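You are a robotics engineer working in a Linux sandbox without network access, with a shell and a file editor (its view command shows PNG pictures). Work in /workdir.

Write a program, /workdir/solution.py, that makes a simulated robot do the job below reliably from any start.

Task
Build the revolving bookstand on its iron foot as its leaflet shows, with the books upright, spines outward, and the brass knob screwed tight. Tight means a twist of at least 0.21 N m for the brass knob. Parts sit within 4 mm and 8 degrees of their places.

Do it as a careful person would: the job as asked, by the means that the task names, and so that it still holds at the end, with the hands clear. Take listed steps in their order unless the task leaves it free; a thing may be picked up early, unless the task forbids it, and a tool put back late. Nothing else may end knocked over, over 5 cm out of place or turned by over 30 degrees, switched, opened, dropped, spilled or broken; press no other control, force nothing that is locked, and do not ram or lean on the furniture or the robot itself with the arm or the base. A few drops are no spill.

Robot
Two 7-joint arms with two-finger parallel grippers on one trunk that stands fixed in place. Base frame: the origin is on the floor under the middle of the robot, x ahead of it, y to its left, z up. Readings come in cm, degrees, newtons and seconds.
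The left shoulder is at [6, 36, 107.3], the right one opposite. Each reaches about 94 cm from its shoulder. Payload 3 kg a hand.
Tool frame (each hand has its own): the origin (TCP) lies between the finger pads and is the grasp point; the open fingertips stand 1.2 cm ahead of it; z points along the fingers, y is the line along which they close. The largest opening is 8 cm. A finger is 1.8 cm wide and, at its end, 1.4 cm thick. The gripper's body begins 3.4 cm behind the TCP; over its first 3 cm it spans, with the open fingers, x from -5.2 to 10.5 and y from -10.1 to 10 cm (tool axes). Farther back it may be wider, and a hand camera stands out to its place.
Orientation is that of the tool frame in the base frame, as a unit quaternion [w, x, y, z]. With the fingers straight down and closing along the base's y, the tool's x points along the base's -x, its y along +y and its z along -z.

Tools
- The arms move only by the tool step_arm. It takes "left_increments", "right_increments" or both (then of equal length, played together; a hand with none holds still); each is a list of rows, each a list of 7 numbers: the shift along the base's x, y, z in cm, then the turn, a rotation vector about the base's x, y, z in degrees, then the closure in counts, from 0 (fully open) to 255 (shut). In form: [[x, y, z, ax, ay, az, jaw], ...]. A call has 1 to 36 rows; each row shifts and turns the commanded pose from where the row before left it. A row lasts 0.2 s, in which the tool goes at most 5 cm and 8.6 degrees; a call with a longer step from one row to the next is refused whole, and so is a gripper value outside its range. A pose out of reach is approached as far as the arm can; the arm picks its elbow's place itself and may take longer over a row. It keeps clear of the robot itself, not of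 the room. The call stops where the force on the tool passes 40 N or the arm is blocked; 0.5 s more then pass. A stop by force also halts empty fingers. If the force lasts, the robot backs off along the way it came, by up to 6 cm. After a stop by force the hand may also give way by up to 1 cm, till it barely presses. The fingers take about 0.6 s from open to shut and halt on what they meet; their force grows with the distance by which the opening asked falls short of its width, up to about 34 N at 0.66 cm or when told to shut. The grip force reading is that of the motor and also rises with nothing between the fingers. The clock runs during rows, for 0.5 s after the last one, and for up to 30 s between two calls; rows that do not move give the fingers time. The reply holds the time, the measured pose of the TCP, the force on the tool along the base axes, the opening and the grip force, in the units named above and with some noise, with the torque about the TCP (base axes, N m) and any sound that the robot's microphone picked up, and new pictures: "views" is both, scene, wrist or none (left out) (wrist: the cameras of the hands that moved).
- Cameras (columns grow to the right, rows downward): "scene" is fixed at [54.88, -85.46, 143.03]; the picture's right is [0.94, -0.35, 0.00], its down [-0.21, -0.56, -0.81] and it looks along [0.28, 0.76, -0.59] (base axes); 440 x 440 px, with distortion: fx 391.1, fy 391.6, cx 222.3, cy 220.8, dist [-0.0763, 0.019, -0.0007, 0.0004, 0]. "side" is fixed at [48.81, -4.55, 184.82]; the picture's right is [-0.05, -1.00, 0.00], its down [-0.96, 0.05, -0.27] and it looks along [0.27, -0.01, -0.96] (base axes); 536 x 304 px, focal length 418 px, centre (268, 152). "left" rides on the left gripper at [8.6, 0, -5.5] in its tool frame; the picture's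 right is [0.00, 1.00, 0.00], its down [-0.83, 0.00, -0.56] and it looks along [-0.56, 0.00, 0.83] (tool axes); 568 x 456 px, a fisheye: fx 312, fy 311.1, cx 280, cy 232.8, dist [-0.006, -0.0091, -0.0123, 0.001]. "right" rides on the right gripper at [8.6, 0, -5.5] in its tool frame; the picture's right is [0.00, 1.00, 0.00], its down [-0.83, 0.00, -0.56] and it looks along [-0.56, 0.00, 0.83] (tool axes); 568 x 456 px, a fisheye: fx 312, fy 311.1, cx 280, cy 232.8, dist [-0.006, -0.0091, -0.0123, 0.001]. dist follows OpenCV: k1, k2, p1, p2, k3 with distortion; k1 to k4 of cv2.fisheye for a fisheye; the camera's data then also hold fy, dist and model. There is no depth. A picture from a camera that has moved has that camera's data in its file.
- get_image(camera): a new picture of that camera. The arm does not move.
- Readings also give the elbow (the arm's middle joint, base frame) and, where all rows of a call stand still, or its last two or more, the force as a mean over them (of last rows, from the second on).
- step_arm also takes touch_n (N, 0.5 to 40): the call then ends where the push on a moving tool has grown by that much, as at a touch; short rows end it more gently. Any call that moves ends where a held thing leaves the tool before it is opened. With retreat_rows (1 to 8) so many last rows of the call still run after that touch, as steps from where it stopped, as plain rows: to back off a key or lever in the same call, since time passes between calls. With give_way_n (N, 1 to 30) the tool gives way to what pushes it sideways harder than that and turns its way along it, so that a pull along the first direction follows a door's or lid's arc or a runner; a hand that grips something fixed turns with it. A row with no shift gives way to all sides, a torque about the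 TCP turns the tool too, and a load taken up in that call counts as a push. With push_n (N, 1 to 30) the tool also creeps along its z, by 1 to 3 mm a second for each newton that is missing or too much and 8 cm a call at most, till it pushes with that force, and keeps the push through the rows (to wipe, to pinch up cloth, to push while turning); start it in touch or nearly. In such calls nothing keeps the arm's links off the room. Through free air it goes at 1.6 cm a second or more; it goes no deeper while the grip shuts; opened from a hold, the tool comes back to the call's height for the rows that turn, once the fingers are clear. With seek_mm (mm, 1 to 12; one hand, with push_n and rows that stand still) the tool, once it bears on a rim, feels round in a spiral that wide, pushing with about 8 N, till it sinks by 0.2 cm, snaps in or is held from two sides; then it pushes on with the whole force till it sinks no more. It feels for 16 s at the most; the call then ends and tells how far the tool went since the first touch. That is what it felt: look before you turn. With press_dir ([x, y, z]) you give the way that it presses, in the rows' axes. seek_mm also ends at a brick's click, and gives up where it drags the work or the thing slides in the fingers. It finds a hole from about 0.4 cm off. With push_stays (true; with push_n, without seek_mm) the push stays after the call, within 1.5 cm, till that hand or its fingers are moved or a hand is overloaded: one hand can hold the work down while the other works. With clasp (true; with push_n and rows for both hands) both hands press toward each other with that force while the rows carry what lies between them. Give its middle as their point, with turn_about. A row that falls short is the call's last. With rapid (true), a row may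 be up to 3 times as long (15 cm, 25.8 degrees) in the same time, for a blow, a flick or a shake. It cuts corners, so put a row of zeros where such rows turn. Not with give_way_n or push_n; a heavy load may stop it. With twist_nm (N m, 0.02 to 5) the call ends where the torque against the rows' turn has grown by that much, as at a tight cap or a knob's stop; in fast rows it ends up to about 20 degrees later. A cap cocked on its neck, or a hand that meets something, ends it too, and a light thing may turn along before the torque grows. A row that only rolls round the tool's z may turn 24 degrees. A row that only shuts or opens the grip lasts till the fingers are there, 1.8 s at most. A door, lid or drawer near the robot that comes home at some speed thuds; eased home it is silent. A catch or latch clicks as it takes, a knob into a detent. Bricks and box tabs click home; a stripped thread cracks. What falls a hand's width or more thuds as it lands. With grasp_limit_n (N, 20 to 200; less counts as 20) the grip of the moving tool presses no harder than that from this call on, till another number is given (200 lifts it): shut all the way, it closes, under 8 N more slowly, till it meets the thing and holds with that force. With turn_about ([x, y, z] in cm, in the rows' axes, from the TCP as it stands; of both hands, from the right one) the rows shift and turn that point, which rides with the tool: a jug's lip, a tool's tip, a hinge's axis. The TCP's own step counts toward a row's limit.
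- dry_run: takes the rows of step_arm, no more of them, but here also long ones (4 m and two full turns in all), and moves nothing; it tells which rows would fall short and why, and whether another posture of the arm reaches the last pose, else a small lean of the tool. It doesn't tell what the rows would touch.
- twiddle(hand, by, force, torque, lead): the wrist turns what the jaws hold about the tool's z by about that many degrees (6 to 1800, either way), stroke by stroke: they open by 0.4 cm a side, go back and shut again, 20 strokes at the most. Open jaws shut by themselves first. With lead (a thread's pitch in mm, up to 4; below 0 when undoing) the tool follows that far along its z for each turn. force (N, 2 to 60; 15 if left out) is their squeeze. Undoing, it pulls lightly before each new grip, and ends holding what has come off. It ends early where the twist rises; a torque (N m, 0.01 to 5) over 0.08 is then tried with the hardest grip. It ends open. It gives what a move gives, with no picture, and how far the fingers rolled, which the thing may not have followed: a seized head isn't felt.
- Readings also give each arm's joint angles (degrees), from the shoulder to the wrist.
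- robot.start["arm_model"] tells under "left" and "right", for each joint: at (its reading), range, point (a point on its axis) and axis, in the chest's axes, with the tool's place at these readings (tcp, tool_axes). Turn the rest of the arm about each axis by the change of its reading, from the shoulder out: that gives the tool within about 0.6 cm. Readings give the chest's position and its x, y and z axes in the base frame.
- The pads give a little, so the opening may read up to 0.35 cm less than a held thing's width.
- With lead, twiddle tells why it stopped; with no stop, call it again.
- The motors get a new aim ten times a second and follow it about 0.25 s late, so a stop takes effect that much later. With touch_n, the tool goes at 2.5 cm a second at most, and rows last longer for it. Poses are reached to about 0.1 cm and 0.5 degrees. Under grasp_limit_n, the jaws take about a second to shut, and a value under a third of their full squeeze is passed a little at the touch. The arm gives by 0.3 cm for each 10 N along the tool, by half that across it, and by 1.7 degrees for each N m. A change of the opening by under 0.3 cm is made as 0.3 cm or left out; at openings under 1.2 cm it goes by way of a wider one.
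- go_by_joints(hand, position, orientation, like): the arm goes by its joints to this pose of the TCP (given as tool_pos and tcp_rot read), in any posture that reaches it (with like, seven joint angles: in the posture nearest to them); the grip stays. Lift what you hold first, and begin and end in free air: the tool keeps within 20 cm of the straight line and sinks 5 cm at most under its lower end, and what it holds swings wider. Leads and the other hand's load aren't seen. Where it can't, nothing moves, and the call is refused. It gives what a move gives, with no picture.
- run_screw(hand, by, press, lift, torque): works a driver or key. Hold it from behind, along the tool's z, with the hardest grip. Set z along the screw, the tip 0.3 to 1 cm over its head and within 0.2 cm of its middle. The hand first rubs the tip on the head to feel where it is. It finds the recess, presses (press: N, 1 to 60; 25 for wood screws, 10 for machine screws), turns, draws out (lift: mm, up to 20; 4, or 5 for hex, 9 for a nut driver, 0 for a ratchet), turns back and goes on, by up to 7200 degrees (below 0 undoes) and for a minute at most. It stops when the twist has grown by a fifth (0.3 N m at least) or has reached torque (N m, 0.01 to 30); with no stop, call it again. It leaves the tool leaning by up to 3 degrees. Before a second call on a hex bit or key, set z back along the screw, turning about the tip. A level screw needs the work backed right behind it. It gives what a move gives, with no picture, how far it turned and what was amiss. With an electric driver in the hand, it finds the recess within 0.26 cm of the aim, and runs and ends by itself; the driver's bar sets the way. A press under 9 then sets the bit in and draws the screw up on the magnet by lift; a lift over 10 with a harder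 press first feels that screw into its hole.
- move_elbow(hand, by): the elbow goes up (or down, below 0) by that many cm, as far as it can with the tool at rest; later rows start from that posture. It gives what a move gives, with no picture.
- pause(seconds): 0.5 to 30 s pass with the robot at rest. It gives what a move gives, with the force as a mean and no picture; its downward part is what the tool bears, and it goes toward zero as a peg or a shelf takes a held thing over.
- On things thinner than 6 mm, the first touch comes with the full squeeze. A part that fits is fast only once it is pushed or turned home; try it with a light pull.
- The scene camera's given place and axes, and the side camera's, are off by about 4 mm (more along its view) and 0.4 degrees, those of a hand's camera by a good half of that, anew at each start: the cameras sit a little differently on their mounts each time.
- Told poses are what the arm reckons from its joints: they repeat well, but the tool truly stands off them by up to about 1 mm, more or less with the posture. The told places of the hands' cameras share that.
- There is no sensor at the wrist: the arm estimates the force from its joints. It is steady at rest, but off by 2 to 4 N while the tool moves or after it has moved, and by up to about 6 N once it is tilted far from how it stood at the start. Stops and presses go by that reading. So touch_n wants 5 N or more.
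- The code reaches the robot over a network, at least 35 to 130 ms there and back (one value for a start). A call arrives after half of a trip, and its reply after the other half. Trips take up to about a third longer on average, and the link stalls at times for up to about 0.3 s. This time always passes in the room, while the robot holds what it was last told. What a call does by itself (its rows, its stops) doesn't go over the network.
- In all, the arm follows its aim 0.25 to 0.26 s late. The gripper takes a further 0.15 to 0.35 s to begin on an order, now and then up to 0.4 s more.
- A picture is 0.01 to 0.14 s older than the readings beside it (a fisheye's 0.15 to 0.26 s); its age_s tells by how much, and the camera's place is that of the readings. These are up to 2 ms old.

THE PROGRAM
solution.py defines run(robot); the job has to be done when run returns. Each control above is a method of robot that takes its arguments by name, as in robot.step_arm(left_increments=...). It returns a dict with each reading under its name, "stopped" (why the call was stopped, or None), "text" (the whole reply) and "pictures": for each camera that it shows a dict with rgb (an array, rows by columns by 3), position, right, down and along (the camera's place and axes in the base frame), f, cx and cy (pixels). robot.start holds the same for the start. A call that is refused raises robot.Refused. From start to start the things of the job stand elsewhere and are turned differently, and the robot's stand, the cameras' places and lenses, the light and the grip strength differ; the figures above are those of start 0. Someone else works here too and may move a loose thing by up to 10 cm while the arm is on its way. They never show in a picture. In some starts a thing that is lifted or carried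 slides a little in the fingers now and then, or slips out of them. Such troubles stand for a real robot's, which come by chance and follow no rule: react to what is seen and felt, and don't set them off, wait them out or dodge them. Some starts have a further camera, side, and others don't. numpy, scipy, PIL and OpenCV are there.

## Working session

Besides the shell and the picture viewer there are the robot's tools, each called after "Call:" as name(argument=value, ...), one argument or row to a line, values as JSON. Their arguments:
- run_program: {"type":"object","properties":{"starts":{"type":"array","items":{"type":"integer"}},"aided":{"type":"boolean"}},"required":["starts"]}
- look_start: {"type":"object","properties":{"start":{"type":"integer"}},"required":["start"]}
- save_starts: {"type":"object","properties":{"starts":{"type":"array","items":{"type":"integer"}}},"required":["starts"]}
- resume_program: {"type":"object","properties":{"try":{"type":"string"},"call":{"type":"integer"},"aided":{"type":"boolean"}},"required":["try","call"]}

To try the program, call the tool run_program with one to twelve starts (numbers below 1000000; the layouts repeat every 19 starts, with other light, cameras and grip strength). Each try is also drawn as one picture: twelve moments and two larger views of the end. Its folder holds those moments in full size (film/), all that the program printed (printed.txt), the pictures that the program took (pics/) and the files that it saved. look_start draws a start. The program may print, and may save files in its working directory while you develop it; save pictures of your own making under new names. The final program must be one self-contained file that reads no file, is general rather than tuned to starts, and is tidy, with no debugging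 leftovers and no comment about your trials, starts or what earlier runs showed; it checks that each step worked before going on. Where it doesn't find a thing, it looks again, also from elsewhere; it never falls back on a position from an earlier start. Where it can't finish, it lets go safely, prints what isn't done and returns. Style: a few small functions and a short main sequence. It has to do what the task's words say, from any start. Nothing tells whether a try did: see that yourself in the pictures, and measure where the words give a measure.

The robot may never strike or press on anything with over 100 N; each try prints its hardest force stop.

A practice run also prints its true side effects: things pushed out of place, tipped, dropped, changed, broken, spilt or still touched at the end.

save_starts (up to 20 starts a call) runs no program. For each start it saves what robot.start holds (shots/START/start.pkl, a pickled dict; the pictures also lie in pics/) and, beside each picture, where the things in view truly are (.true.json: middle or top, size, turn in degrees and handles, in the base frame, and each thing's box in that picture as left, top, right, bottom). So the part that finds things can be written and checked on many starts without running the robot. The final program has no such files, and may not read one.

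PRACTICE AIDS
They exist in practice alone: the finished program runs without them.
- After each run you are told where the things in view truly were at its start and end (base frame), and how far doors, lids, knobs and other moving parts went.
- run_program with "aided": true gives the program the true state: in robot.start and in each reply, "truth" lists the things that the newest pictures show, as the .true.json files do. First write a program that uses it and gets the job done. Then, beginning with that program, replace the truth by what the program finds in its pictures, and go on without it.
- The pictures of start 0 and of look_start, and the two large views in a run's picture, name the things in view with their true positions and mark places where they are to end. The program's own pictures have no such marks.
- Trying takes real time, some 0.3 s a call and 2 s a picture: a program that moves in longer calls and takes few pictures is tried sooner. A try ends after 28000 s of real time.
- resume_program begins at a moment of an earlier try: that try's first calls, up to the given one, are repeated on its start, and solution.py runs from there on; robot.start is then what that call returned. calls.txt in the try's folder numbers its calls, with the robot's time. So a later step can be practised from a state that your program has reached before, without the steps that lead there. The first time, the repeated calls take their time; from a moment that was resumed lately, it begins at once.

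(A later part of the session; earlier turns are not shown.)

```bash
cd /workdir && cat src/e_books.py src/f_find.py src/g_plan.py
```

```text
# ---------------------------------------------------------------- telling books apart

COVER = patch([-1.6, -0.8, 0, 0.8, 1.6], 1.5, [1.2, 1.8, 4.0, 6.1, 6.6])
SPINE = patch(2.75, [-0.7, 0.7], np.linspace(1.2, 6.6, 8))
TITLE = np.r_[patch(np.linspace(-1.2, 1.2, 9), 1.5, 5.1), patch([-0.1, 0, 0.1], 1.5, [2.75, 2.9, 3.05])]

# Logarithms of red over green, blue over green and brightness: the cloths in the leaflet's order, then paper.
COLOURS = ["red", "blue", "yellow", "green"]
TINTS = np.array([(0.8, 0, 3.7), (-0.18, 0.48, 3.85), (0.22, -0.95, 4.1), (-0.25, -0.24, 3.65), (0.04, -0.07, 4.55)])


def sightings(views, scene, pose, points, axis):
    """For each view of a face: how good the view is, and the white-balanced colours (NaN where hidden)."""
    points = carry_points(pose, points)
    for view in views:
        sight = view.eye - points.mean(0)
        facing = unit(sight) @ pose[:3, axis]
        shown = view.shows(points, scene) if facing > 0.15 else np.zeros(1)
        if shown.mean() > 0.3:
            yield (shown.mean() * (25 * facing / length(sight)) ** 2,
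                   np.where(shown[:, None], view.colours(points) / view.white, np.nan))


def tint_misfits(views, scene, pose, points, axis):
    """How far a face is from each of the tints."""
    misfits = np.zeros(len(TINTS))
    for weight, colours in sightings(views, scene, pose, points, axis):
        red, green, blue = np.log(np.nanmedian(colours, 0).clip(0) + 8)
        misfits += weight * length((TINTS - [red - green, blue - green, (red + green + blue) / 3]) * [1, 0.8, 0.5])
    return misfits


def title_misfit(views, scene, pose):
    """Below 0 if there is print where this pose puts the title, above 0 if the cover is plain there."""
    misfit = 0.0
    for weight, colours in sightings(views, scene, pose, np.r_[TITLE, TITLE + 0.75 * UP, TITLE - 0.75 * UP], 1):
        ink, above, below = colours[:, :2].mean(1).reshape(3, -1)
        contrast = ((2 * ink - above - below) / (above + below + 20))[~np.isnan(ink + above + below)]
        if len(contrast) > 4:
            misfit += weight * (0.04 - min(abs(contrast.mean()), 0.12))
    return misfit


def read_book(book, views, scene):
    """Add what the views tell of colour, spine and head; then flip the pose so that x points to
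    the spine and z to the head."""
    poses = book.pose @ book.shape.flips
    backs = np.array([tint_misfits(views, scene, pose, SPINE, 0) for pose in poses[:2]])
    covers = sum(tint_misfits(views, scene, pose, COVER, 1) for pose in poses[:2])
    titles = np.array([title_misfit(views, scene, pose) for pose in poses])
    book.misfits += np.tile(covers[:4] + backs[:, :4] + backs[::-1, 4:], (2, 1)) + titles[:, None]
    best = np.argmin(book.misfits.min(1) - 0.008 * poses[:, 2, 2])
    book.pose, book.misfits = poses[best], book.misfits[np.arange(4) ^ best]


def name_colours(books):
    """There are two books of each colour."""
    for index, slot in zip(*optimize.linear_sum_assignment(np.repeat([book.misfits[0] for book in books], 2, 1))):
        books[index].colour = COLOURS[slot // 2]


# ---------------------------------------------------------------- finding the parts

COUNTS = {"shelf": 1, "top": 1, "foot": 1, "mat": 1, "table": 1, "divider rack": 1, "post rack": 1,
          "book": 8, "divider": 4, "post": 4, "knob": 1}
FIXTURES = ("table", "mat", "divider rack", "post rack")
SIDES = {"book": [turn(x=90), turn(y=90)], "divider": [turn(x=90), turn(y=90)], "post": [turn(x=90)],
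         "knob": [turn(x=17), turn(x=28), turn(x=90), turn(x=103)], "shelf": [turn(x=115)], "top": [turn(x=180)]}
SURE, LIKELY, POSSIBLE = 0.48, 0.36, 0.28


def headings(shape, side):
    """The side turned every way about the vertical that looks different."""
    period = shape.period if abs(side[2, 2]) > 0.999 or shape.period == 180 else 360
    return spins(min(30 / shape.radius, 20), period or 1) @ side


def standing(kind):
    """Poses of a part that stands on the bench."""
    shape = SHAPES[kind]
    if kind in ("table", "mat"):
        return [shift(z=TABLE) @ turn(z=yaw) for yaw in np.arange(-5, 5, 0.7)]
    return [shift(z=floor) @ way for way in headings(shape, np.eye(4)) for floor in (MAT, TABLE)[:1 + (kind == "knob")]]


def lying(kind):
    """Poses of a part that lies flat, on the bench or on another part."""
    shape = SHAPES[kind]
    return [shape.resting(way, MAT + height) for side in [np.eye(4), *SIDES.get(kind, [])]
            for way in headings(shape, side) for height in (-0.85, 0, 1, 3.4, 7.6, 12.8)]


def leaning(kind):
    """Poses of a part at any slant."""
    shape = SHAPES[kind]
    step, steepest = min(55 / shape.radius, 20), 45 if kind in ("shelf", "top", "foot") else 91
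    sides = [turn(x=tilt) @ roll for tilt in np.arange(step, steepest + 30 * (not shape.period), step)
             for roll in spins(15, shape.period or 1)]
    return [shape.resting(yaw @ side, MAT + height) for side in sides for yaw in spins(step) for height in (0, 3.4)]


def still_seated(part, views, scene):
    """A part that was put in its place is taken to be there, unless the views clearly deny it."""
    seated, loose, others = Part(part.kind, part.pose), Part(part.kind, part.pose), [p for p in scene if p is not part]
    astray, play = (shift(x=0.8), RESTING) if part.kind == "book" else (shift(z=0.9), LOOSE)
    fit([seated], views, others, LEANING)
    refit(loose, [part.pose, part.pose @ astray], views, others, play)
    part.support = max(seated.support, loose.support)
    return part.support > POSSIBLE and (loose.support < seated.support + 0.12 or loose.is_at(part.pose, 0.3, 7))


class Search:
    """Makes out the parts in a set of views. Ghosts are finds that have proved wrong. What the
    earliest views bear out as well, with all parts accounted for, belongs to the room."""

    def __init__(self, views, ghosts=(), earliest=(), flat=False):
        self.views, self.ghosts, self.earliest, self.flat = views, ghosts, earliest, flat
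        self.found, self.candidates, self.relief = [], [], None

    def missing(self, kind):
        return COUNTS[kind] - sum(part.kind == kind for part in self.found)

    def settle(self, part, scene):
        """Fit a part as resting where it is put, unless it clearly tilts or lies at another height."""
        others = [other for other in scene if other is not part]
        fit([part], self.views, others)
        if not self.flat and part.kind not in FIXTURES and part.support > 0.12:
            loose = Part(part.kind, part.pose)
            fit([loose], self.views, others, LOOSE)
            if loose.support > part.support + 0.04:
                part.pose, part.support = loose.pose, loose.support
        part.support -= self.doubt(part, part not in scene)

    def doubt(self, part, new):
        """What speaks against a find: it has proved wrong, floats in the air, or is part of the room."""
        doubt = 0.12 * sum(ghost.kind == part.kind and part.is_at(ghost.pose, 1, 15) for ghost in self.ghosts)
        if self.earliest and new and part.support > 0.2:
            twin = Part(part.kind, part.pose)
            fit([twin], self.earliest, (), SEATED, reaches=(2, 2))
            gap, (x, _, z) = self.relief.clearance(part.pose[None], part.shape.sparse)[0], part.cloud().T
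            doubt += max(twin.support - 0.15, 0) + 0.3 * (gap > 0.6 or z.min() < TABLE - 0.5 or x.max() > TABLE_BACK + 1)
        return doubt

    def refine(self, part):
        """Fit a part anew from poses that are swung about either of its ends; a post also end for end."""
        height = part.shape.height
        guesses = [part.pose @ end @ turn(*10 * way) @ inverse(end) for end in (shift(), shift(z=height)) for way in ROUND[::4]]
        if part.kind == "post":
            guesses += [part.pose @ shift(z=height + along) @ turn(x=180) for along in (0, 0.45, 0.9)]
            guesses += [part.pose @ shift(z=along) for along in (-0.9, -0.45, 0.45)]
        for view in self.views:
            view.explain([other for other in self.found if other is not part])
        refit(part, [part.pose, *guesses], self.views, self.found, LOOSE, bias=0)
        return part

    def consider(self, candidates, scene, least):
        """Take the best candidates, as far as they are wanted and have room."""
        self.relief = Relief(self.found, 0.5)
        for part in candidates:
            self.settle(part, scene)
        self.candidates = sorted(self.candidates + candidates, key=lambda part: -part.support)
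        for part in self.candidates:
            if part.support > least and self.missing(part.kind) and not any(map(part.overlaps, self.found)):
                self.found.append(part)

    def seek(self, stances, kinds, least=SURE):
        sweep, known = None, None
        for kind in filter(self.missing, kinds):
            if known != len(self.found):
                sweep, known = Sweep(self.views, self.found), len(self.found)
            poses = sweep.proposals([Part(kind, np.eye(4))], stances(kind), 2 * self.missing(kind) + 10)
            self.consider([Part(kind, pose) for pose in poses], self.found, least)

    def make_do(self):
        """Improve the best of the weaker finds and take them, and make sure of those that tilt."""
        for kind in filter(self.missing, SIDES):
            weak = [part for part in self.candidates if part.kind == kind and not any(map(part.overlaps, self.found))]
            self.consider([self.refine(Part(kind, part.pose)) for part in weak[:self.missing(kind) + 2]], self.found, SURE)
        self.consider([], [], POSSIBLE)
        for part in self.found:
            if tilt_of(part.pose) > 6:
                self.refine(part)

    def seek_rack(self, kind):
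        """Find a rack together with the parts in it."""
        rack = Part(kind, np.eye(4))
        for rack.pose in Sweep(self.views, self.found).proposals([rack, *rack_parts(rack)], standing(kind), 1):
            group = [rack, *rack_parts(rack)]
            self.consider(group, self.found + group, POSSIBLE)


def rack_parts(rack):
    """The parts as they would stand in a full rack."""
    kind, lift = ("divider", 0.2) if rack.kind == "divider rack" else ("post", 0.5)
    return [Part(kind, rack.pose @ shift(x, 0, lift) @ turn(z=90)) for x in RACK]


def calibrate(views):
    """Fit the cameras' mounts on the large parts that stand on the mat, and return those."""
    search = Search(views, flat=True)
    for kinds in (("shelf", "top", "foot"), ("book",)):
        search.seek(standing, kinds, POSSIBLE)
        for view in views:
            view.explain([])
        for _ in range(2):
            fit(search.found, views, reaches=(6, 5, 4, 3, 2, 2), calibrate=True)
    return search.found


# ---------------------------------------------------------------- planning

# Where a part may be held: the point between the pads, whether they close along its x rather than
# its y, its width there, the hand's leans relative to it, and what speaks against that hold.
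SLIGHT, ANY = range(-30, 31, 15), range(-180, 180, 15)
HOLDS = {
    "foot": [((0, 0, 3.7), False, 1.2, SLIGHT, 0)],
    "shelf": [((0, 0, 11.55), False, 1.76, SLIGHT, 0), ((0, 0, 8.5), False, 3, ANY, 3)],
    "top": [((0, 0, 2.4), False, 4, SLIGHT, 0)],
    "knob": [((0, 0, 1.35), False, 3, [0], 0), ((0, 0, 1.1), False, 3, ANY, 1)],
    "divider": [((0, 0, 9.4), False, 0.8, SLIGHT, 0), ((0, 0, 8.6), True, 5.6, ANY, 1), ((0, 0, 4.75), True, 5.6, ANY, 1)],
    "post": [((0, 0, 9.0), False, 1.2, ANY, 0), ((0, 0, 4.8), False, 1.2, ANY, 1)],
    "book": [((2.45, 0, 7), False, 3, [0], 0), ((0, 0, 6.4), False, 3, SLIGHT, 0.5)]
    + [((x, 0, z), False, 3, ANY, 1) for x in (-1.7, 1.7) for z in (1.1, 3.8, 6.5)]
    + [((0, 0, z), True, 5.5, ANY, 1) for z in (1.1, 3.8, 6.5)],
}
GAP, BACKED = 1.3, shift(z=-3.5)
Grasps = collections.namedtuple("Grasps", "poses widths costs final")
Goal = collections.namedtuple("Goal", "poses entry relief cost place", defaults=(0, None))
Plan = collections.namedtuple("Plan", "cost part arm grasp width pose goal spin", defaults=(None, None, 0))


@functools.cache
def hand_cloud(opening):
    boxes = hand_boxes(opening)
    return np.float32(np.vstack([box_points(*box, spacing) for box, spacing in zip(boxes, [0.9, 1, 0.9, 2] + [0.6] * 6)]))


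@functools.cache
def grasps_of(kind):
    """The hand's poses in the part's frame. Only those of the first hold serve to put it in its place."""
    shape, found = SHAPES[kind], []
    for index, (point, crosswise, width, leans, cost) in enumerate(HOLDS[kind]):
        for yaw, lean in itertools.product((0, 180) if kind == "book" else (0,), leans):
            grasp = hand_pose(*point, yaw + 90 * crosswise, lean)
            if not inside(carry_points(inverse(grasp), shape.sparse), hand_boxes(width + GAP)[:4], 0.3).any():
                found.append((grasp, width, cost, index == 0))
    return Grasps(*map(np.array, zip(*found)))


class Relief:
    """The height of the bench and of all that is on it, widened by a margin."""

    def __init__(self, parts, margin):
        points = np.vstack([np.zeros((1, 3))] + [part.cloud() for part in parts if part.kind != "table"])
        heights = np.where(GRID[..., 0] > TABLE_BACK, BASKET, TABLE)
        np.maximum.at(heights, cells_of(points), points[:, 2])
        size = 2 * round(margin / CELL) + 1
        self.heights = cv2.dilate(heights, cv2.getStructuringElement(cv2.MORPH_ELLIPSE, (size, size)))

    def clearance(self, poses, cloud):
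        gaps = [np.zeros(0)]
        for first in range(0, len(poses), 200):
            points = carry_points(np.float32(poses[first:first + 200]), cloud)
            gaps.append((points[..., 2] - self.heights[cells_of(points)]).min(1))
        return np.concatenate(gaps)


def raised(hands, width, relief):
    """The hands lifted till they clear the relief, and by how much."""
    lifts = np.maximum(0.13 - relief.clearance(hands, hand_cloud(width + GAP)), 0)
    return hands + lifts[:, None, None] * (shift(z=1) - np.eye(4)), lifts


def rate(arm, goal, grasps, wanted):
    """For each pose of the goal and each wanted grasp, how awkward that is for the arm (inf: impossible)."""
    hands = goal.poses[:, None] @ grasps.poses
    lean, skew = 180 - tilt_of(hands), np.abs(hands[..., 2, 1])
    costs = goal.cost + grasps.costs + lean / 15 + 8 * skew + np.maximum(-arm.sign * hands[..., 1, 3], 0) / 15
    fine = (lean < 62) & (skew < 0.55) & wanted
    if goal.place:
        fine &= grasps.final
        if goal.entry[:2].any():
            outward = unit(hands[..., :2, 0]) @ unit(goal.entry[:2])
            fine, costs = fine & (outward > 0.3), costs + 3 * (1 - outward)
    for moved in (hands, hands @ BACKED, shift(*goal.entry) @ hands):
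        fine[fine] = arm.reaches(moved[fine])
    for width in set(grasps.widths):
        these = fine & (grasps.widths == width)
        clear, lifts = raised(hands[these], width, goal.relief)
        reserve = 0.05 if goal.place else 1.22 * np.abs(clear[:, 2, 2]) + 0.9 * np.abs(clear[:, 2, 0]) - 0.2
        costs[these] += 1.5 * lifts
        fine[these] = lifts <= reserve
        if goal.entry[:2].any():
            these &= fine
            fine[these] = goal.relief.clearance(shift(*goal.entry) @ hands[these], hand_cloud(width)) > 0.5
    return np.where(fine, costs, np.inf)


class Options:
    """The cheapest way to hold a part at each of some goals, for each arm and grasp."""

    def __init__(self, arms, kind, goals, wanted):
        grasps, variants = grasps_of(kind), symmetries(kind)
        self.goals, self.costs = goals, np.full((len(goals), len(arms), len(grasps.poses)), np.inf)
        self.poses = np.zeros(self.costs.shape + (4, 4))
        for (g, goal), (a, arm) in itertools.product(enumerate(goals), enumerate(arms)):
            poses = (goal.poses[:, None] @ variants).reshape(-1, 4, 4)
            costs = rate(arm, goal._replace(poses=poses), grasps, np.broadcast_to(wanted, self.costs.shape[1:])[a])
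            self.costs[g, a], self.poses[g, a] = costs.min(0), poses[costs.argmin(0)]


def plan_move(arms, part, relief, goals, stations, luck):
    """The first hop of the cheapest way to bring the part to one of the goals, if need be by
    putting it down at stations and taking it anew. luck varies the choice."""
    grasps = grasps_of(part.kind)
    start = Options(arms, part.kind, [Goal(part.pose[None], UP, relief)], True)
    taking = start.costs[0] + luck(start.costs[0].shape)
    ends = Options(arms, part.kind, goals + stations, bool(stations) | np.isfinite(taking))
    costs = ends.costs.copy()
    costs[len(goals):] = np.inf
    for _ in range(3 if stations else 0):
        onward = (ends.costs[len(goals):] + costs.min(0)).min((1, 2))
        costs[len(goals):] = ends.costs[len(goals):] + onward[:, None, None] + 10
    costs += taking + luck((len(costs), 1, 1))
    if not np.isfinite(costs).any():
        return None
    end, arm, grasp = np.unravel_index(costs.argmin(), costs.shape)
    variant = inverse(part.pose) @ start.poses[0, arm, grasp]
    return Plan(costs.min(), part, arms[arm], variant @ grasps.poses[grasp], grasps.widths[grasp],
                ends.poses[end, arm, grasp] @ inverse(variant), ends.goals[end])


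def heights_over(poses, cloud, relief):
    """A path's heights: one hump that clears the relief, with ramps to either side."""
    needs = ndimage.maximum_filter1d(poses[:, 2, 3] - relief.clearance(poses, cloud) + 1, 5, mode="nearest")
    needs[[0, -1]] = np.maximum(needs, poses[:, 2, 3])[[0, -1]]
    hump = np.minimum(np.maximum.accumulate(needs), np.maximum.accumulate(needs[::-1])[::-1])
    return (hump - 2 * np.abs(np.subtract(*np.indices((len(hump),) * 2)))).max(1)


def plan_route(arm, end, relief):
    """Poses that take the hand and its load from above where they are to above end. A load goes
    round things rather than over them, and stays away from the table's edge."""
    start, cloud = arm.aim, hand_cloud(round(arm.opening, 1))
    straight = arm.between(start, end, 1)
    middle, routes = straight[(len(straight) - 1) // 2], []
    vias = [(-8, 0), (-8, 8 * arm.sign)]
    if arm.load:
        cloud = np.float32(np.r_[cloud, carry_points(arm.hold, arm.load.shape.sparse)])
        vias = [(start - end)[:2, 3] * share + (x, y) for share in (-0.3, 0, 0.3) for x in range(-12, 13, 4) for y in (-8, 0, 8)]
    for path in [[start, end]] + [[start, shift(*via) @ middle, end] for via in vias]:
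        poses = np.vstack([start[None]] + [arm.between(one, other, 1.2) for one, other in zip(path, path[1:])])
        heights = heights_over(poses, cloud, relief)
        poses[:, 2, 3] = heights if arm.load else np.maximum(heights + 0.7, poses[:, 2, 3])
        cost = 0.1 * len(poses) + 0.5 * len(path) + 30 * (~arm.reaches(poses, 0.2)).any()
        if arm.load:
            cost += 0.5 * (heights.max() + heights.mean()) + 0.5 * max(62 - poses[:, 0, 3].min(), 0)
        routes.append((cost, poses))
    poses = min(routes, key=lambda route: route[0])[1]
    return poses[0], np.r_[poses[2:-1:2 if arm.load else 3], poses[-1:]]
```

```bash
cd /workdir && cat src/h_bench.py src/i_hands.py
```

```text
# ---------------------------------------------------------------- the leaflet

# A part's place on the shelf (the shelf's own: on the foot), where it comes in from, and how deep it sinks.
Place = collections.namedtuple("Place", "kind colour pose entry depth")
STEPS = [[Place("shelf", None, shift(z=2), (0, 0, 3.9), 3.1)],
         [Place("divider", None, bay @ shift(4.475, 1.095, 0.4), (1.2, 0, 1.8), 1.0) for bay in QUARTERS],
         [Place("post", None, bay @ shift(6.6, -6.6, 0.5), (0.9, -0.9, 1.7), 0.9) for bay in QUARTERS],
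         *[[Place("book", colour, QUARTERS[COLOURS.index(colour)] @ shift(4.45, side, 1.4), (5, 0, 0.3), 0)]
           for colour in ("blue", "red", "green", "yellow") for side in (-1.03, -4.24)],
         [Place("top", None, shift(z=10), (0, 0, 4.2), 2.0)],
         [Place("knob", None, shift(z=12.17), (0, 0, 2.2), 1.25)]]
PLACES = [place for step in STEPS for place in step]
STICKING_OUT = shift(x=2)
SWEEP_RADIUS = 11.3

VIEWPOINTS = {"left": [(62, 24, 0), (67, 6, 0), (73, 8, -90), (77, -3, -180), (80, 20, -180), (71, 26, -100)],
              "right": [(64, -37, 0), (69, -19, 0), (75, -17, 90), (75, -15, 180), (82, -33, 180), (69, -39, 100)]}


# ---------------------------------------------------------------- the bench

class Bench:
    """What the robot knows of the parts, and how it learns more."""

    def __init__(self, robot):
        self.robot, self.arms = robot, [Arm(robot, side) for side in ("left", "right")]
        self.parts, self.ghosts, self.earliest, self.surveyed, self.tight = [], [], [], False, False
        self.setbacks, self.random = 0, np.random.default_rng(1)

    def all(self, *kinds):
        return [part for part in self.parts if part.kind in kinds]

    def one(self, kind):
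        if not self.all(kind):
            raise Trouble(f"can't find the {kind}")
        return self.all(kind)[0]

    def luck(self, size):
        """Noise for the planner, so that it doesn't repeat what has just failed."""
        return self.random.uniform(0, np.clip(1.5 * (self.setbacks - 0.7), 0, 12), size)

    # ------------------------------------------------------------ the stand

    def base(self, place):
        return self.one("foot" if place.kind == "shelf" else "shelf")

    def occupant(self, place):
        if not self.all("foot" if place.kind == "shelf" else "shelf"):
            return None
        pose, parts = self.base(place).pose @ place.pose, self.all(place.kind)
        if place.kind == "shelf":
            return next((part for part in parts if (np.abs(part.pose - pose)[:3, 3] < (2, 2, 0.5)).all()), None)
        if place.kind == "knob" and not self.tight:
            return None
        return next((part for part in parts if part.colour == place.colour and part.is_at(pose, 0.38, 7)), None)

    def placed(self):
        return [part for part in map(self.occupant, PLACES) if part]

    def riders(self):
        """The parts that rest on the shelf, and the foot under it."""
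        if not self.occupant(PLACES[0]):
            return []
        back = inverse(self.one("shelf").pose)
        stand = np.array([[(0, 0, 9), (8, 8, 7.5)], [(0, 0, 0.5), (2, 2, 1)]])
        held = [arm.load for arm in self.arms]
        return [part for part in self.parts if part.kind != "shelf" and part not in held
                and inside(carry_points(back, part.middle()[None]), stand)]

    @contextlib.contextmanager
    def moving_shelf(self):
        """What rests on the shelf goes along with what is done to its pose meanwhile."""
        shelf, riders = self.one("shelf"), self.riders()
        before = shelf.pose
        try:
            yield shelf
        finally:
            for part in riders:
                part.pose = shelf.pose @ inverse(before) @ part.pose

    @contextlib.contextmanager
    def turned(self, angle):
        """Think of the stand as turned by the angle for a while."""
        poses = [part.pose for part in self.parts]
        with self.moving_shelf() as shelf:
            shelf.pose = shelf.pose @ turn(z=angle)
        yield
        for part, pose in zip(self.parts, poses):
            part.pose = pose

    def follow_shelf(self, views, spread=()):
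        with self.moving_shelf() as shelf:
            refit(shelf, [shelf.pose @ turn(z=angle) for angle in (0, *spread)], views, self.parts)
        return shelf.support

    def name_bays(self):
        """Of the shelf's four like poses, take the one that has the most books in their bays."""
        shelf, counts = self.one("shelf"), []
        poses = shelf.pose @ QUARTERS
        for shelf.pose in poses:
            counts.append(len(self.placed()))
        shelf.pose = poses[np.argmax(counts)]

    # ------------------------------------------------------------ moving about

    def relief(self, without=(), margin=0.25, site=None):
        """The relief of the parts, and of the finished stand if its site is given."""
        parts = self.parts if site is None else [*self.parts, Part("stand", shift(*site, MAT))]
        return Relief([part for part in parts if part not in without], margin)

    def park(self, arm):
        home = hand_pose(48, 48 * arm.sign, 105)
        if length(arm.aim[:3, 3] - home[:3, 3]) > 2:
            arm.go(*plan_route(arm, home, self.relief(margin=1)))

    def travel(self, arm, end, alone=True):
        """Bring the hand to end, gently where it comes down among the parts."""
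        for other in self.arms:
            if alone and other is not arm:
                self.park(other)
        rise, across = plan_route(arm, end, self.relief([arm.load], 0.75))
        near = shift(z=min(across[-1, 2, 3] - end[2, 3], 3)) @ end
        arm.go(rise, across, near, stride=2.6 if arm.load else 3.8)
        if near[2, 3] > end[2, 3] + 0.05:
            arm.go(end, touch_n=10)

    # ------------------------------------------------------------ looking

    def tour(self, scatter):
        """Pictures of the whole bench, from viewpoints that are scattered by so much."""
        views = []
        for arm in self.arms:
            self.park(arm)
        for arm in self.arms:
            arm.jaw = 0
            for viewpoint in VIEWPOINTS[arm.side]:
                x, y, yaw = viewpoint + scatter * self.random.uniform((-6, -7, -20), (1, 7, 20))
                pose = hand_pose(x, y, 100, yaw, -15)
                if arm.reaches(pose):
                    arm.go(pose)
                    views.append(arm.view())
            self.park(arm)
        return views

    def close_ups(self, part):
        """Pictures of a part from several sides, by the arm that is best placed for them."""
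        hands = np.array([hand_pose(*part.middle() + 9 * UP, yaw, lean) for lean in (0, 20) for yaw in range(-180, 180, 30)])
        hands = shift(z=1.5) @ raised(hands, 8, self.relief(margin=1.5))[0]
        arm = max(self.arms, key=lambda arm: arm.reaches(hands, 2).sum() + arm.sign * hands[0, 1, 3] / 100)
        within = arm.reaches(hands, 2)
        within[12:] &= within[:12].sum() < 3
        hands, views = sorted(hands[within], key=lambda hand: arm.coordinates(hand)[5]), []
        for hand in hands[::len(hands) // 3 or 1]:
            self.travel(arm, hand)
            views.append(arm.view())
        return views

    def survey(self):
        """Look over the bench till all the parts are found, and closely at those that are in doubt."""
        views, examined = self.tour(0), []
        for rounds_left in range(4, -1, -1):
            complete, placed = self.recognise(views), self.placed()
            doubtful = [part for part in self.parts if part.kind not in FIXTURES and part not in placed
                        and (part.support < SURE or tilt_of(part.pose) > 6 or part in self.riders() and part.kind != "foot")
                        and all(length(part.middle() - spot) > 2 for spot in examined)]
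            if not rounds_left or (complete and not doubtful):
                break
            examined += [part.middle() for part in doubtful]
            views += [view for part in doubtful for view in self.close_ups(part)] or self.tour(1)
        if not self.earliest and len(self.parts) == sum(COUNTS.values()):
            self.earliest = views
            for view in views:
                view.explain(self.parts, 7)
        self.surveyed = True
        for arm in self.arms:
            arm.heard = False

    def recognise(self, views):
        for view in views:
            view.explain([])
        if not self.all("shelf"):
            self.parts += [part for part in calibrate(views) if not any(map(part.overlaps, self.parts))]
        elif self.occupant(PLACES[0]):
            self.follow_shelf(views, range(-42, 45, 6))
        search = Search(views, self.ghosts, self.earliest)
        if self.occupant(PLACES[0]):
            hidden_by_top = bool(self.occupant(PLACES[-2]))
            search.found = [self.one("foot")] + [part for part in self.placed() if part.kind != "knob" and (
                hidden_by_top or part.kind == "shelf" or still_seated(part, views, self.parts))]
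        search.consider([part for part in self.parts if part not in search.found], self.parts, LIKELY)
        self.parts = search.found
        for kind in filter(search.missing, ("divider rack", "post rack")):
            search.seek_rack(kind)
        search.seek(standing, ("shelf", "top", "foot", "mat", "table"), LIKELY)
        search.consider([part for part in self.expected() if search.missing(part.kind)], self.parts, LIKELY)
        for stances in (standing, lying, leaning):
            search.seek(stances, COUNTS)
        search.make_do()
        for book in self.all("book"):
            read_book(book, views, self.parts)
        if self.all("book") and self.all("shelf"):
            name_colours(self.all("book"))
            self.name_bays()
        return not any(map(search.missing, COUNTS))

    def expected(self):
        """Parts as they would stand in the racks and on the stand."""
        parts = [part for rack in self.all("divider rack", "post rack") for part in rack_parts(rack)]
        for place in PLACES:
            if self.all("foot") and self.all("shelf"):
                parts += [Part(place.kind, self.base(place).pose @ place.pose @ shift(z=lift))
                          for lift in (0, place.depth) if place.depth or not lift]
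        return [part for part in parts if not any(map(part.overlaps, self.parts))]

    def check(self, arm, part, place):
        """Look whether a part that was just put in its place sits there."""
        view, part.pose = arm.view(), self.base(place).pose @ place.pose
        self.follow_shelf([view])
        if not still_seated(part, [view], self.parts):
            raise Trouble(f"the {part} doesn't seem to sit in its place")

    def confirm(self, arm, part):
        """Look at a part from where the hand is, and correct its pose."""
        view = arm.view()
        if part in self.riders():
            self.follow_shelf([view])
        before = part.pose
        with self.moving_shelf() if part.kind == "shelf" else contextlib.nullcontext():
            refit(part, [before], [view], self.parts)
            if part.support < SURE:
                guesses = [nudged(before, np.r_[x, y, 0, 0, 0, 0]) for x in (0, -0.4, 0.4) for y in (0, -0.4, 0.4)]
                refit(part, guesses, [view], self.parts)
        if part.support < POSSIBLE and part.seen > 6:
            self.ghosts.append(Part(part.kind, before))
            raise Trouble(f"the {part} isn't where it was expected")
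        return view


# ---------------------------------------------------------------- handling

IN_HAND = (0.1, 0.03, 0.003, 0.3, 1, 0.5)
SLID = (0.5, 0.03, 0.5, 0.3, 8, 0.5)
ROCKING = (0.1, 0.1, 0.1, 3, 3, 2)

# A shelf that is pushed askew has to be let back at this stride: if it drops, it throws the posts out.
EASY = 0.1

# A book's front corner goes past its neighbour's spine first, and then keeps close to it to miss the post.
WAY_IN = [(4.8, -0.4, 13), (3, -0.4, 13), (3, 0.05, 13), (2.9, 0.2, 0), (2.3, 0.2, 0), (1.2, 0, 0), (0, 0, 0)]


def pick(bench, plan):
    """Take hold of the part, after a last look. Tells whether it was still as the plan had it."""
    arm, part, before, colour = plan.arm, plan.part, plan.part.pose, plan.part.colour
    relief = bench.relief([part])
    arm.grip(plan.width + GAP)
    bench.travel(arm, raised(part.pose @ plan.grasp[None], plan.width, relief)[0][0] @ BACKED)
    view = bench.confirm(arm, part)
    if part.kind == "book":
        read_book(part, [view], bench.parts)
        name_colours(bench.all("book"))
    if part.colour != colour or not part.is_at(before, 1, 10):
        return False
    hand = raised(part.pose @ plan.grasp[None], plan.width, relief)[0][0]
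    arm.move(hand @ BACKED, hand, touch_n=8)
    if length(arm.pose[:3, 3] - hand[:3, 3]) > 0.45:
        raise Trouble(f"the fingers met something on their way to the {part}")
    arm.grip(0)
    if not -0.5 < arm.opening - plan.width < 0.3:
        bench.ghosts.append(Part(part.kind, part.pose))
        raise Trouble(f"the fingers missed the {part}")
    arm.load, arm.hold, arm.source = part, inverse(arm.pose) @ part.pose, arm.pose
    return True


def look_at_load(bench, arm):
    """Find out how the load sits in the fingers."""
    view, part = arm.view(), arm.load
    before = part.pose
    refit(part, [before], [view], bench.parts, IN_HAND, arm.pose)
    if part.support < SURE:
        slid = Part(part.kind, before)
        refit(slid, [arm.pose @ shift(z=down) @ turn(y=swing) @ arm.hold for down in (0, 0.4, 0.8) for swing in (0, -5, 5)],
              [view], [other for other in bench.parts if other is not part], SLID, arm.pose)
        if slid.support > part.support + 0.1:
            part.pose = slid.pose
    arm.hold = inverse(arm.pose) @ part.pose
    return view


def carry(bench, arm, pose):
    """Lift the load clear, and take it to the pose."""
    arm.go(nudged(arm.aim, np.r_[1.7 * (arm.load.pose[:3, 2] if tilt_of(arm.load.pose) < 15 else UP), 0, 0, 0]), stride=1)
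    look_at_load(bench, arm)
    bench.travel(arm, pose @ inverse(arm.hold))


def release(arm, gap=GAP):
    """Open the fingers a little and back off."""
    width, arm.load = arm.opening, None
    arm.grip(width + gap)
    arm.go(arm.aim @ BACKED, stride=1.5)


def set_down(bench, arm, pose):
    """Lower the load, which hangs just above the pose, till it rests, and let go."""
    part = arm.load
    look_at_load(bench, arm)
    hand = pose @ inverse(arm.hold)
    arm.move(shift(z=0.8) @ hand, touch_n=8)
    arm.move(shift(z=-0.1) @ hand, stride=0.3, touch_n=8)
    release(arm)
    part.pose = part.shape.resting(shift(z=-pose[2, 3]) @ pose, carry_points(pose, part.shape.cloud)[:, 2].min())
    bench.confirm(arm, part)


def steer(arm, pose):
    """Bring the load's lower end to the pose, as closely as the sticking joints allow."""
    arm.aim = arm.pose
    arm.move(pose @ inverse(arm.hold), touch_n=8)
    for _ in range(3):
        error = (pose - arm.load.pose)[:2, 3]
        if length(error) > 0.03 and not arm.stopped:
            arm.move(shift(*0.6 * error) @ arm.aim)


def sight(bench, arm, base):
    """Look at the load and at what it goes on in one picture, so that the camera's errors cancel."""
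    view = look_at_load(bench, arm)
    if base.kind == "shelf" and bench.follow_shelf([view]) < SURE and base.seen > 25:
        if bench.follow_shelf([view], range(-12, 13, 3)) < LIKELY:
            raise Trouble("the stand isn't where it was")


def height_over(bench, arm, base, seat):
    """How far the load stands above its seat. The shelf rocks if the load bears on it."""
    rocked, view = Part(base.kind, base.pose), arm.view()
    if arm.load.kind in ("divider", "post"):
        fit([rocked], [view], [part for part in bench.parts if part is not base], ROCKING)
    return (inverse(rocked.pose @ seat) @ arm.load.pose)[2, 3], view


def insert(bench, arm, place, seat):
    """Lower the load into its seat, which is given in the frame of the part below. After a miss,
    look again and try a little to the side."""
    part, base = arm.load, bench.base(place)
    sight(bench, arm, base)
    arm.go(base.pose @ seat @ shift(z=place.entry[2] - 0.4) @ inverse(arm.hold), touch_n=8)
    for attempt in range(14):
        aside = shift(*0.035 * np.sqrt(attempt // 2) * ROUND[9 * attempt % 24] * (3 if part.kind in ("shelf", "knob") else 1))
        sight(bench, arm, base)
        if part.kind == "top":
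            arm.move(base.pose @ seat @ shift(z=place.depth + 0.5) @ inverse(arm.hold), touch_n=6)
        steer(arm, aside @ base.pose @ seat @ shift(z=place.depth + 0.15))
        arm.move(shift(z=-place.depth - 0.05) @ arm.aim, stride=0.2, touch_n=6)
        height, view = height_over(bench, arm, base, seat)
        if height < 0.3 or (part.kind == "knob" and height < place.depth - 0.2):
            return
        if part.kind in ("divider", "post") and abs(height - place.depth) > 0.12:
            ray = part.pose[:3, 3] - view.eye
            part.pose = shift(*ray / ray[2] * np.clip(place.depth - height, -0.5, 0.5)) @ part.pose
            arm.hold = inverse(arm.pose) @ part.pose
        arm.move(shift(z=(base.pose @ seat)[2, 3] + place.depth + 0.5 - part.pose[2, 3]) @ arm.aim, stride=EASY)
    raise Trouble(f"the {part} doesn't go into its place")


def slide_in(bench, arm, place, seat):
    """Slide the held book into its bay as far as there is room for the fingers."""
    shelf, corner = bench.one("shelf"), shift(-2.73, 1.48)
    way = seat @ np.array([corner @ shift(x, y, 0.3) @ turn(z=yaw) for x, y, yaw in WAY_IN]) @ inverse(corner)
    for _ in range(3):
        sight(bench, arm, shelf)
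        steer(arm, shelf.pose @ way[0])
        hands = shelf.pose @ way @ inverse(arm.hold)
        if arm.move(hands[1:], stride=0.3, pace=2.5, touch_n=8):
            return arm.move(shift(z=-0.18) @ hands[-1], stride=EASY)
        arm.move(hands[0], stride=EASY, pace=1)
    raise Trouble(f"the {arm.load} doesn't go into its bay")


def push_home(bench, book, place):
    """Push a book that sticks out of its bay in by the spine, with the fingers shut."""
    shelf = bench.one("shelf")
    for lean in (15, 30, 5):
        tip = hand_pose(3.68 + lean / 60, 0, 5.5, 180, lean)
        hands = shelf.pose @ place.pose @ np.array([shift(x) @ tip for x in (0, 4.3)])
        arms = [arm for arm in bench.arms if arm.reaches(hands).all()]
        if arms:
            break
    else:
        return turn_stand(bench, 60)
    arm = min(arms, key=lambda arm: length(arm.aim[:3, 3] - hands[0, :3, 3]))
    out = (inverse(shelf.pose @ place.pose) @ book.pose)[0, 3]
    arm.grip(0.6)
    bench.travel(arm, shelf.pose @ place.pose @ shift(out + 0.9) @ tip)
    arm.move(shelf.pose @ place.pose @ tip, stride=0.25, touch_n=12)
    arm.move(nudged(arm.aim, np.r_[0.6 * (shelf.pose @ place.pose)[:3, 0], 0, 0, 0]), stride=EASY)
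    arm.go(*(shelf.pose @ place.pose @ shift(out + 0.9, 0, lift) @ tip for lift in (0, 4)), stride=1.5)
    bench.check(arm, book, place)


def handles(bench, angle):
    """The dividers by which to turn the stand. A pushed divider leans in its slot, and should do so into
    an empty bay; at a pinch it may shove books outward, as those can be pushed home again."""
    filled = {part.colour for part in bench.riders()}
    free = [place for bay, place in enumerate(STEPS[1]) if COLOURS[(bay + (angle > 0)) % 4] not in filled]
    return filter(bench.occupant, STEPS[1] if angle > 0 and bench.setbacks > 3 else free)


def stroke(bench, angle):
    """An arm, and its poses in the shelf's frame, to turn the stand by the angle, or by a quarter turn of it."""
    sweep, strokes = np.clip(angle, -90, 90) + 10.5 * np.sign(angle), []
    arc = np.array([turn(z=share * sweep) for share in np.linspace(0, 1, int(abs(sweep) / 7) + 2)])
    for place, arm, yaw, lean in itertools.product(handles(bench, angle), bench.arms, (0, 180), (0, -15, 15)):
        poses = arc @ place.pose @ hand_pose(1.7, 0, 10.05 + 0.012 * abs(lean), yaw, lean)
        hands = bench.one("shelf").pose @ poses
        if arm.reaches(np.r_[hands, hands @ BACKED]).all() and np.ptp(arm.posture(hands)[2]) < 180:
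            strokes.append((arm.posture(hands)[0].max() + abs(lean) + yaw / 30, arm, poses))
    return min(strokes, key=lambda option: option[0])[1:] if strokes else None


def turn_stand(bench, angle):
    """Turn the stand with the open fingers astride a divider."""
    if not stroke(bench, angle):
        raise Trouble("no way to turn the stand")
    (arm, poses), shelf = stroke(bench, angle), bench.one("shelf")
    arm.grip(0.8 + GAP)
    bench.travel(arm, shelf.pose @ poses[0] @ BACKED)
    bench.confirm(arm, shelf)
    hands = shelf.pose @ poses
    arm.go(hands[0] @ shift(z=-1), hands[0], touch_n=6)
    arm.move(hands[1:3], stride=0.2)
    arm.move(hands[2:], stride=0.4)
    arm.move(hands[-2], stride=2 * EASY)
    arm.go(arm.aim @ BACKED, stride=1.5)
    with bench.moving_shelf():
        shelf.pose = shelf.pose @ turn(z=np.clip(angle, -90, 90))
    if bench.follow_shelf([arm.view()], range(-15, 16, 5)) < LIKELY:
        raise Trouble("the stand didn't turn as meant")


def steady_stand(bench, arm):
    """Put the open fingers against an edge of the top plate, so that the stand can't turn."""
    hands = bench.one("top").pose @ QUARTERS @ hand_pose(-9.15, 0, 0.2, 0, 76)
    bearing = unit(hands[:, :2, 3] - arm.shoulder[:2])
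    hand = hands[np.argmax(dot(hands[:, :2, 2], bearing) + 2 * arm.reaches(hands) - 0.3 * arm.sign * hands[:, 1, 2])]
    arm.grip(8)
    bench.travel(arm, hand @ shift(z=-5), alone=False)
    arm.move(hand, stride=1, touch_n=7)


def screw_on(bench, arm, place):
    """Start the held knob on its thread, unless it is on it already, and run it down till it is tight."""
    knob, shelf, helper = arm.load, bench.one("shelf"), next(other for other in bench.arms if other is not arm)
    if knob.is_at(shelf.pose @ place.pose, 0.6, 8):
        steady_stand(bench, helper)
    else:
        hands = shelf.pose @ place.pose @ shift(*place.entry) @ spins(15) @ inverse(arm.hold)
        wound = max(hands, key=lambda hand: arm.coordinates(hand)[5] + 999 * arm.reaches(hand))
        carry(bench, arm, wound @ arm.hold)
        seat = place.pose @ turn(z=yaw_of(inverse(shelf.pose) @ knob.pose))
        steady_stand(bench, helper)
        insert(bench, arm, place, seat)
        arm.move([arm.aim @ turn(z=angle) for angle in (100, 200, 290)], push_n=4, twist_nm=0.3)
    arm.load = None
    for _ in range(4):
        arm.read(bench.robot.twiddle(hand=arm.side, by=1080, lead=1.25, torque=0.28))
        bench.tight = "rose to the torque" in (arm.stopped or "")
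        if bench.tight:
            break
    arm.aim, knob.pose = arm.pose, shelf.pose @ place.pose
    release(arm)
    helper.go(helper.aim @ shift(z=-5), stride=1.5)
    bench.surveyed = False
```

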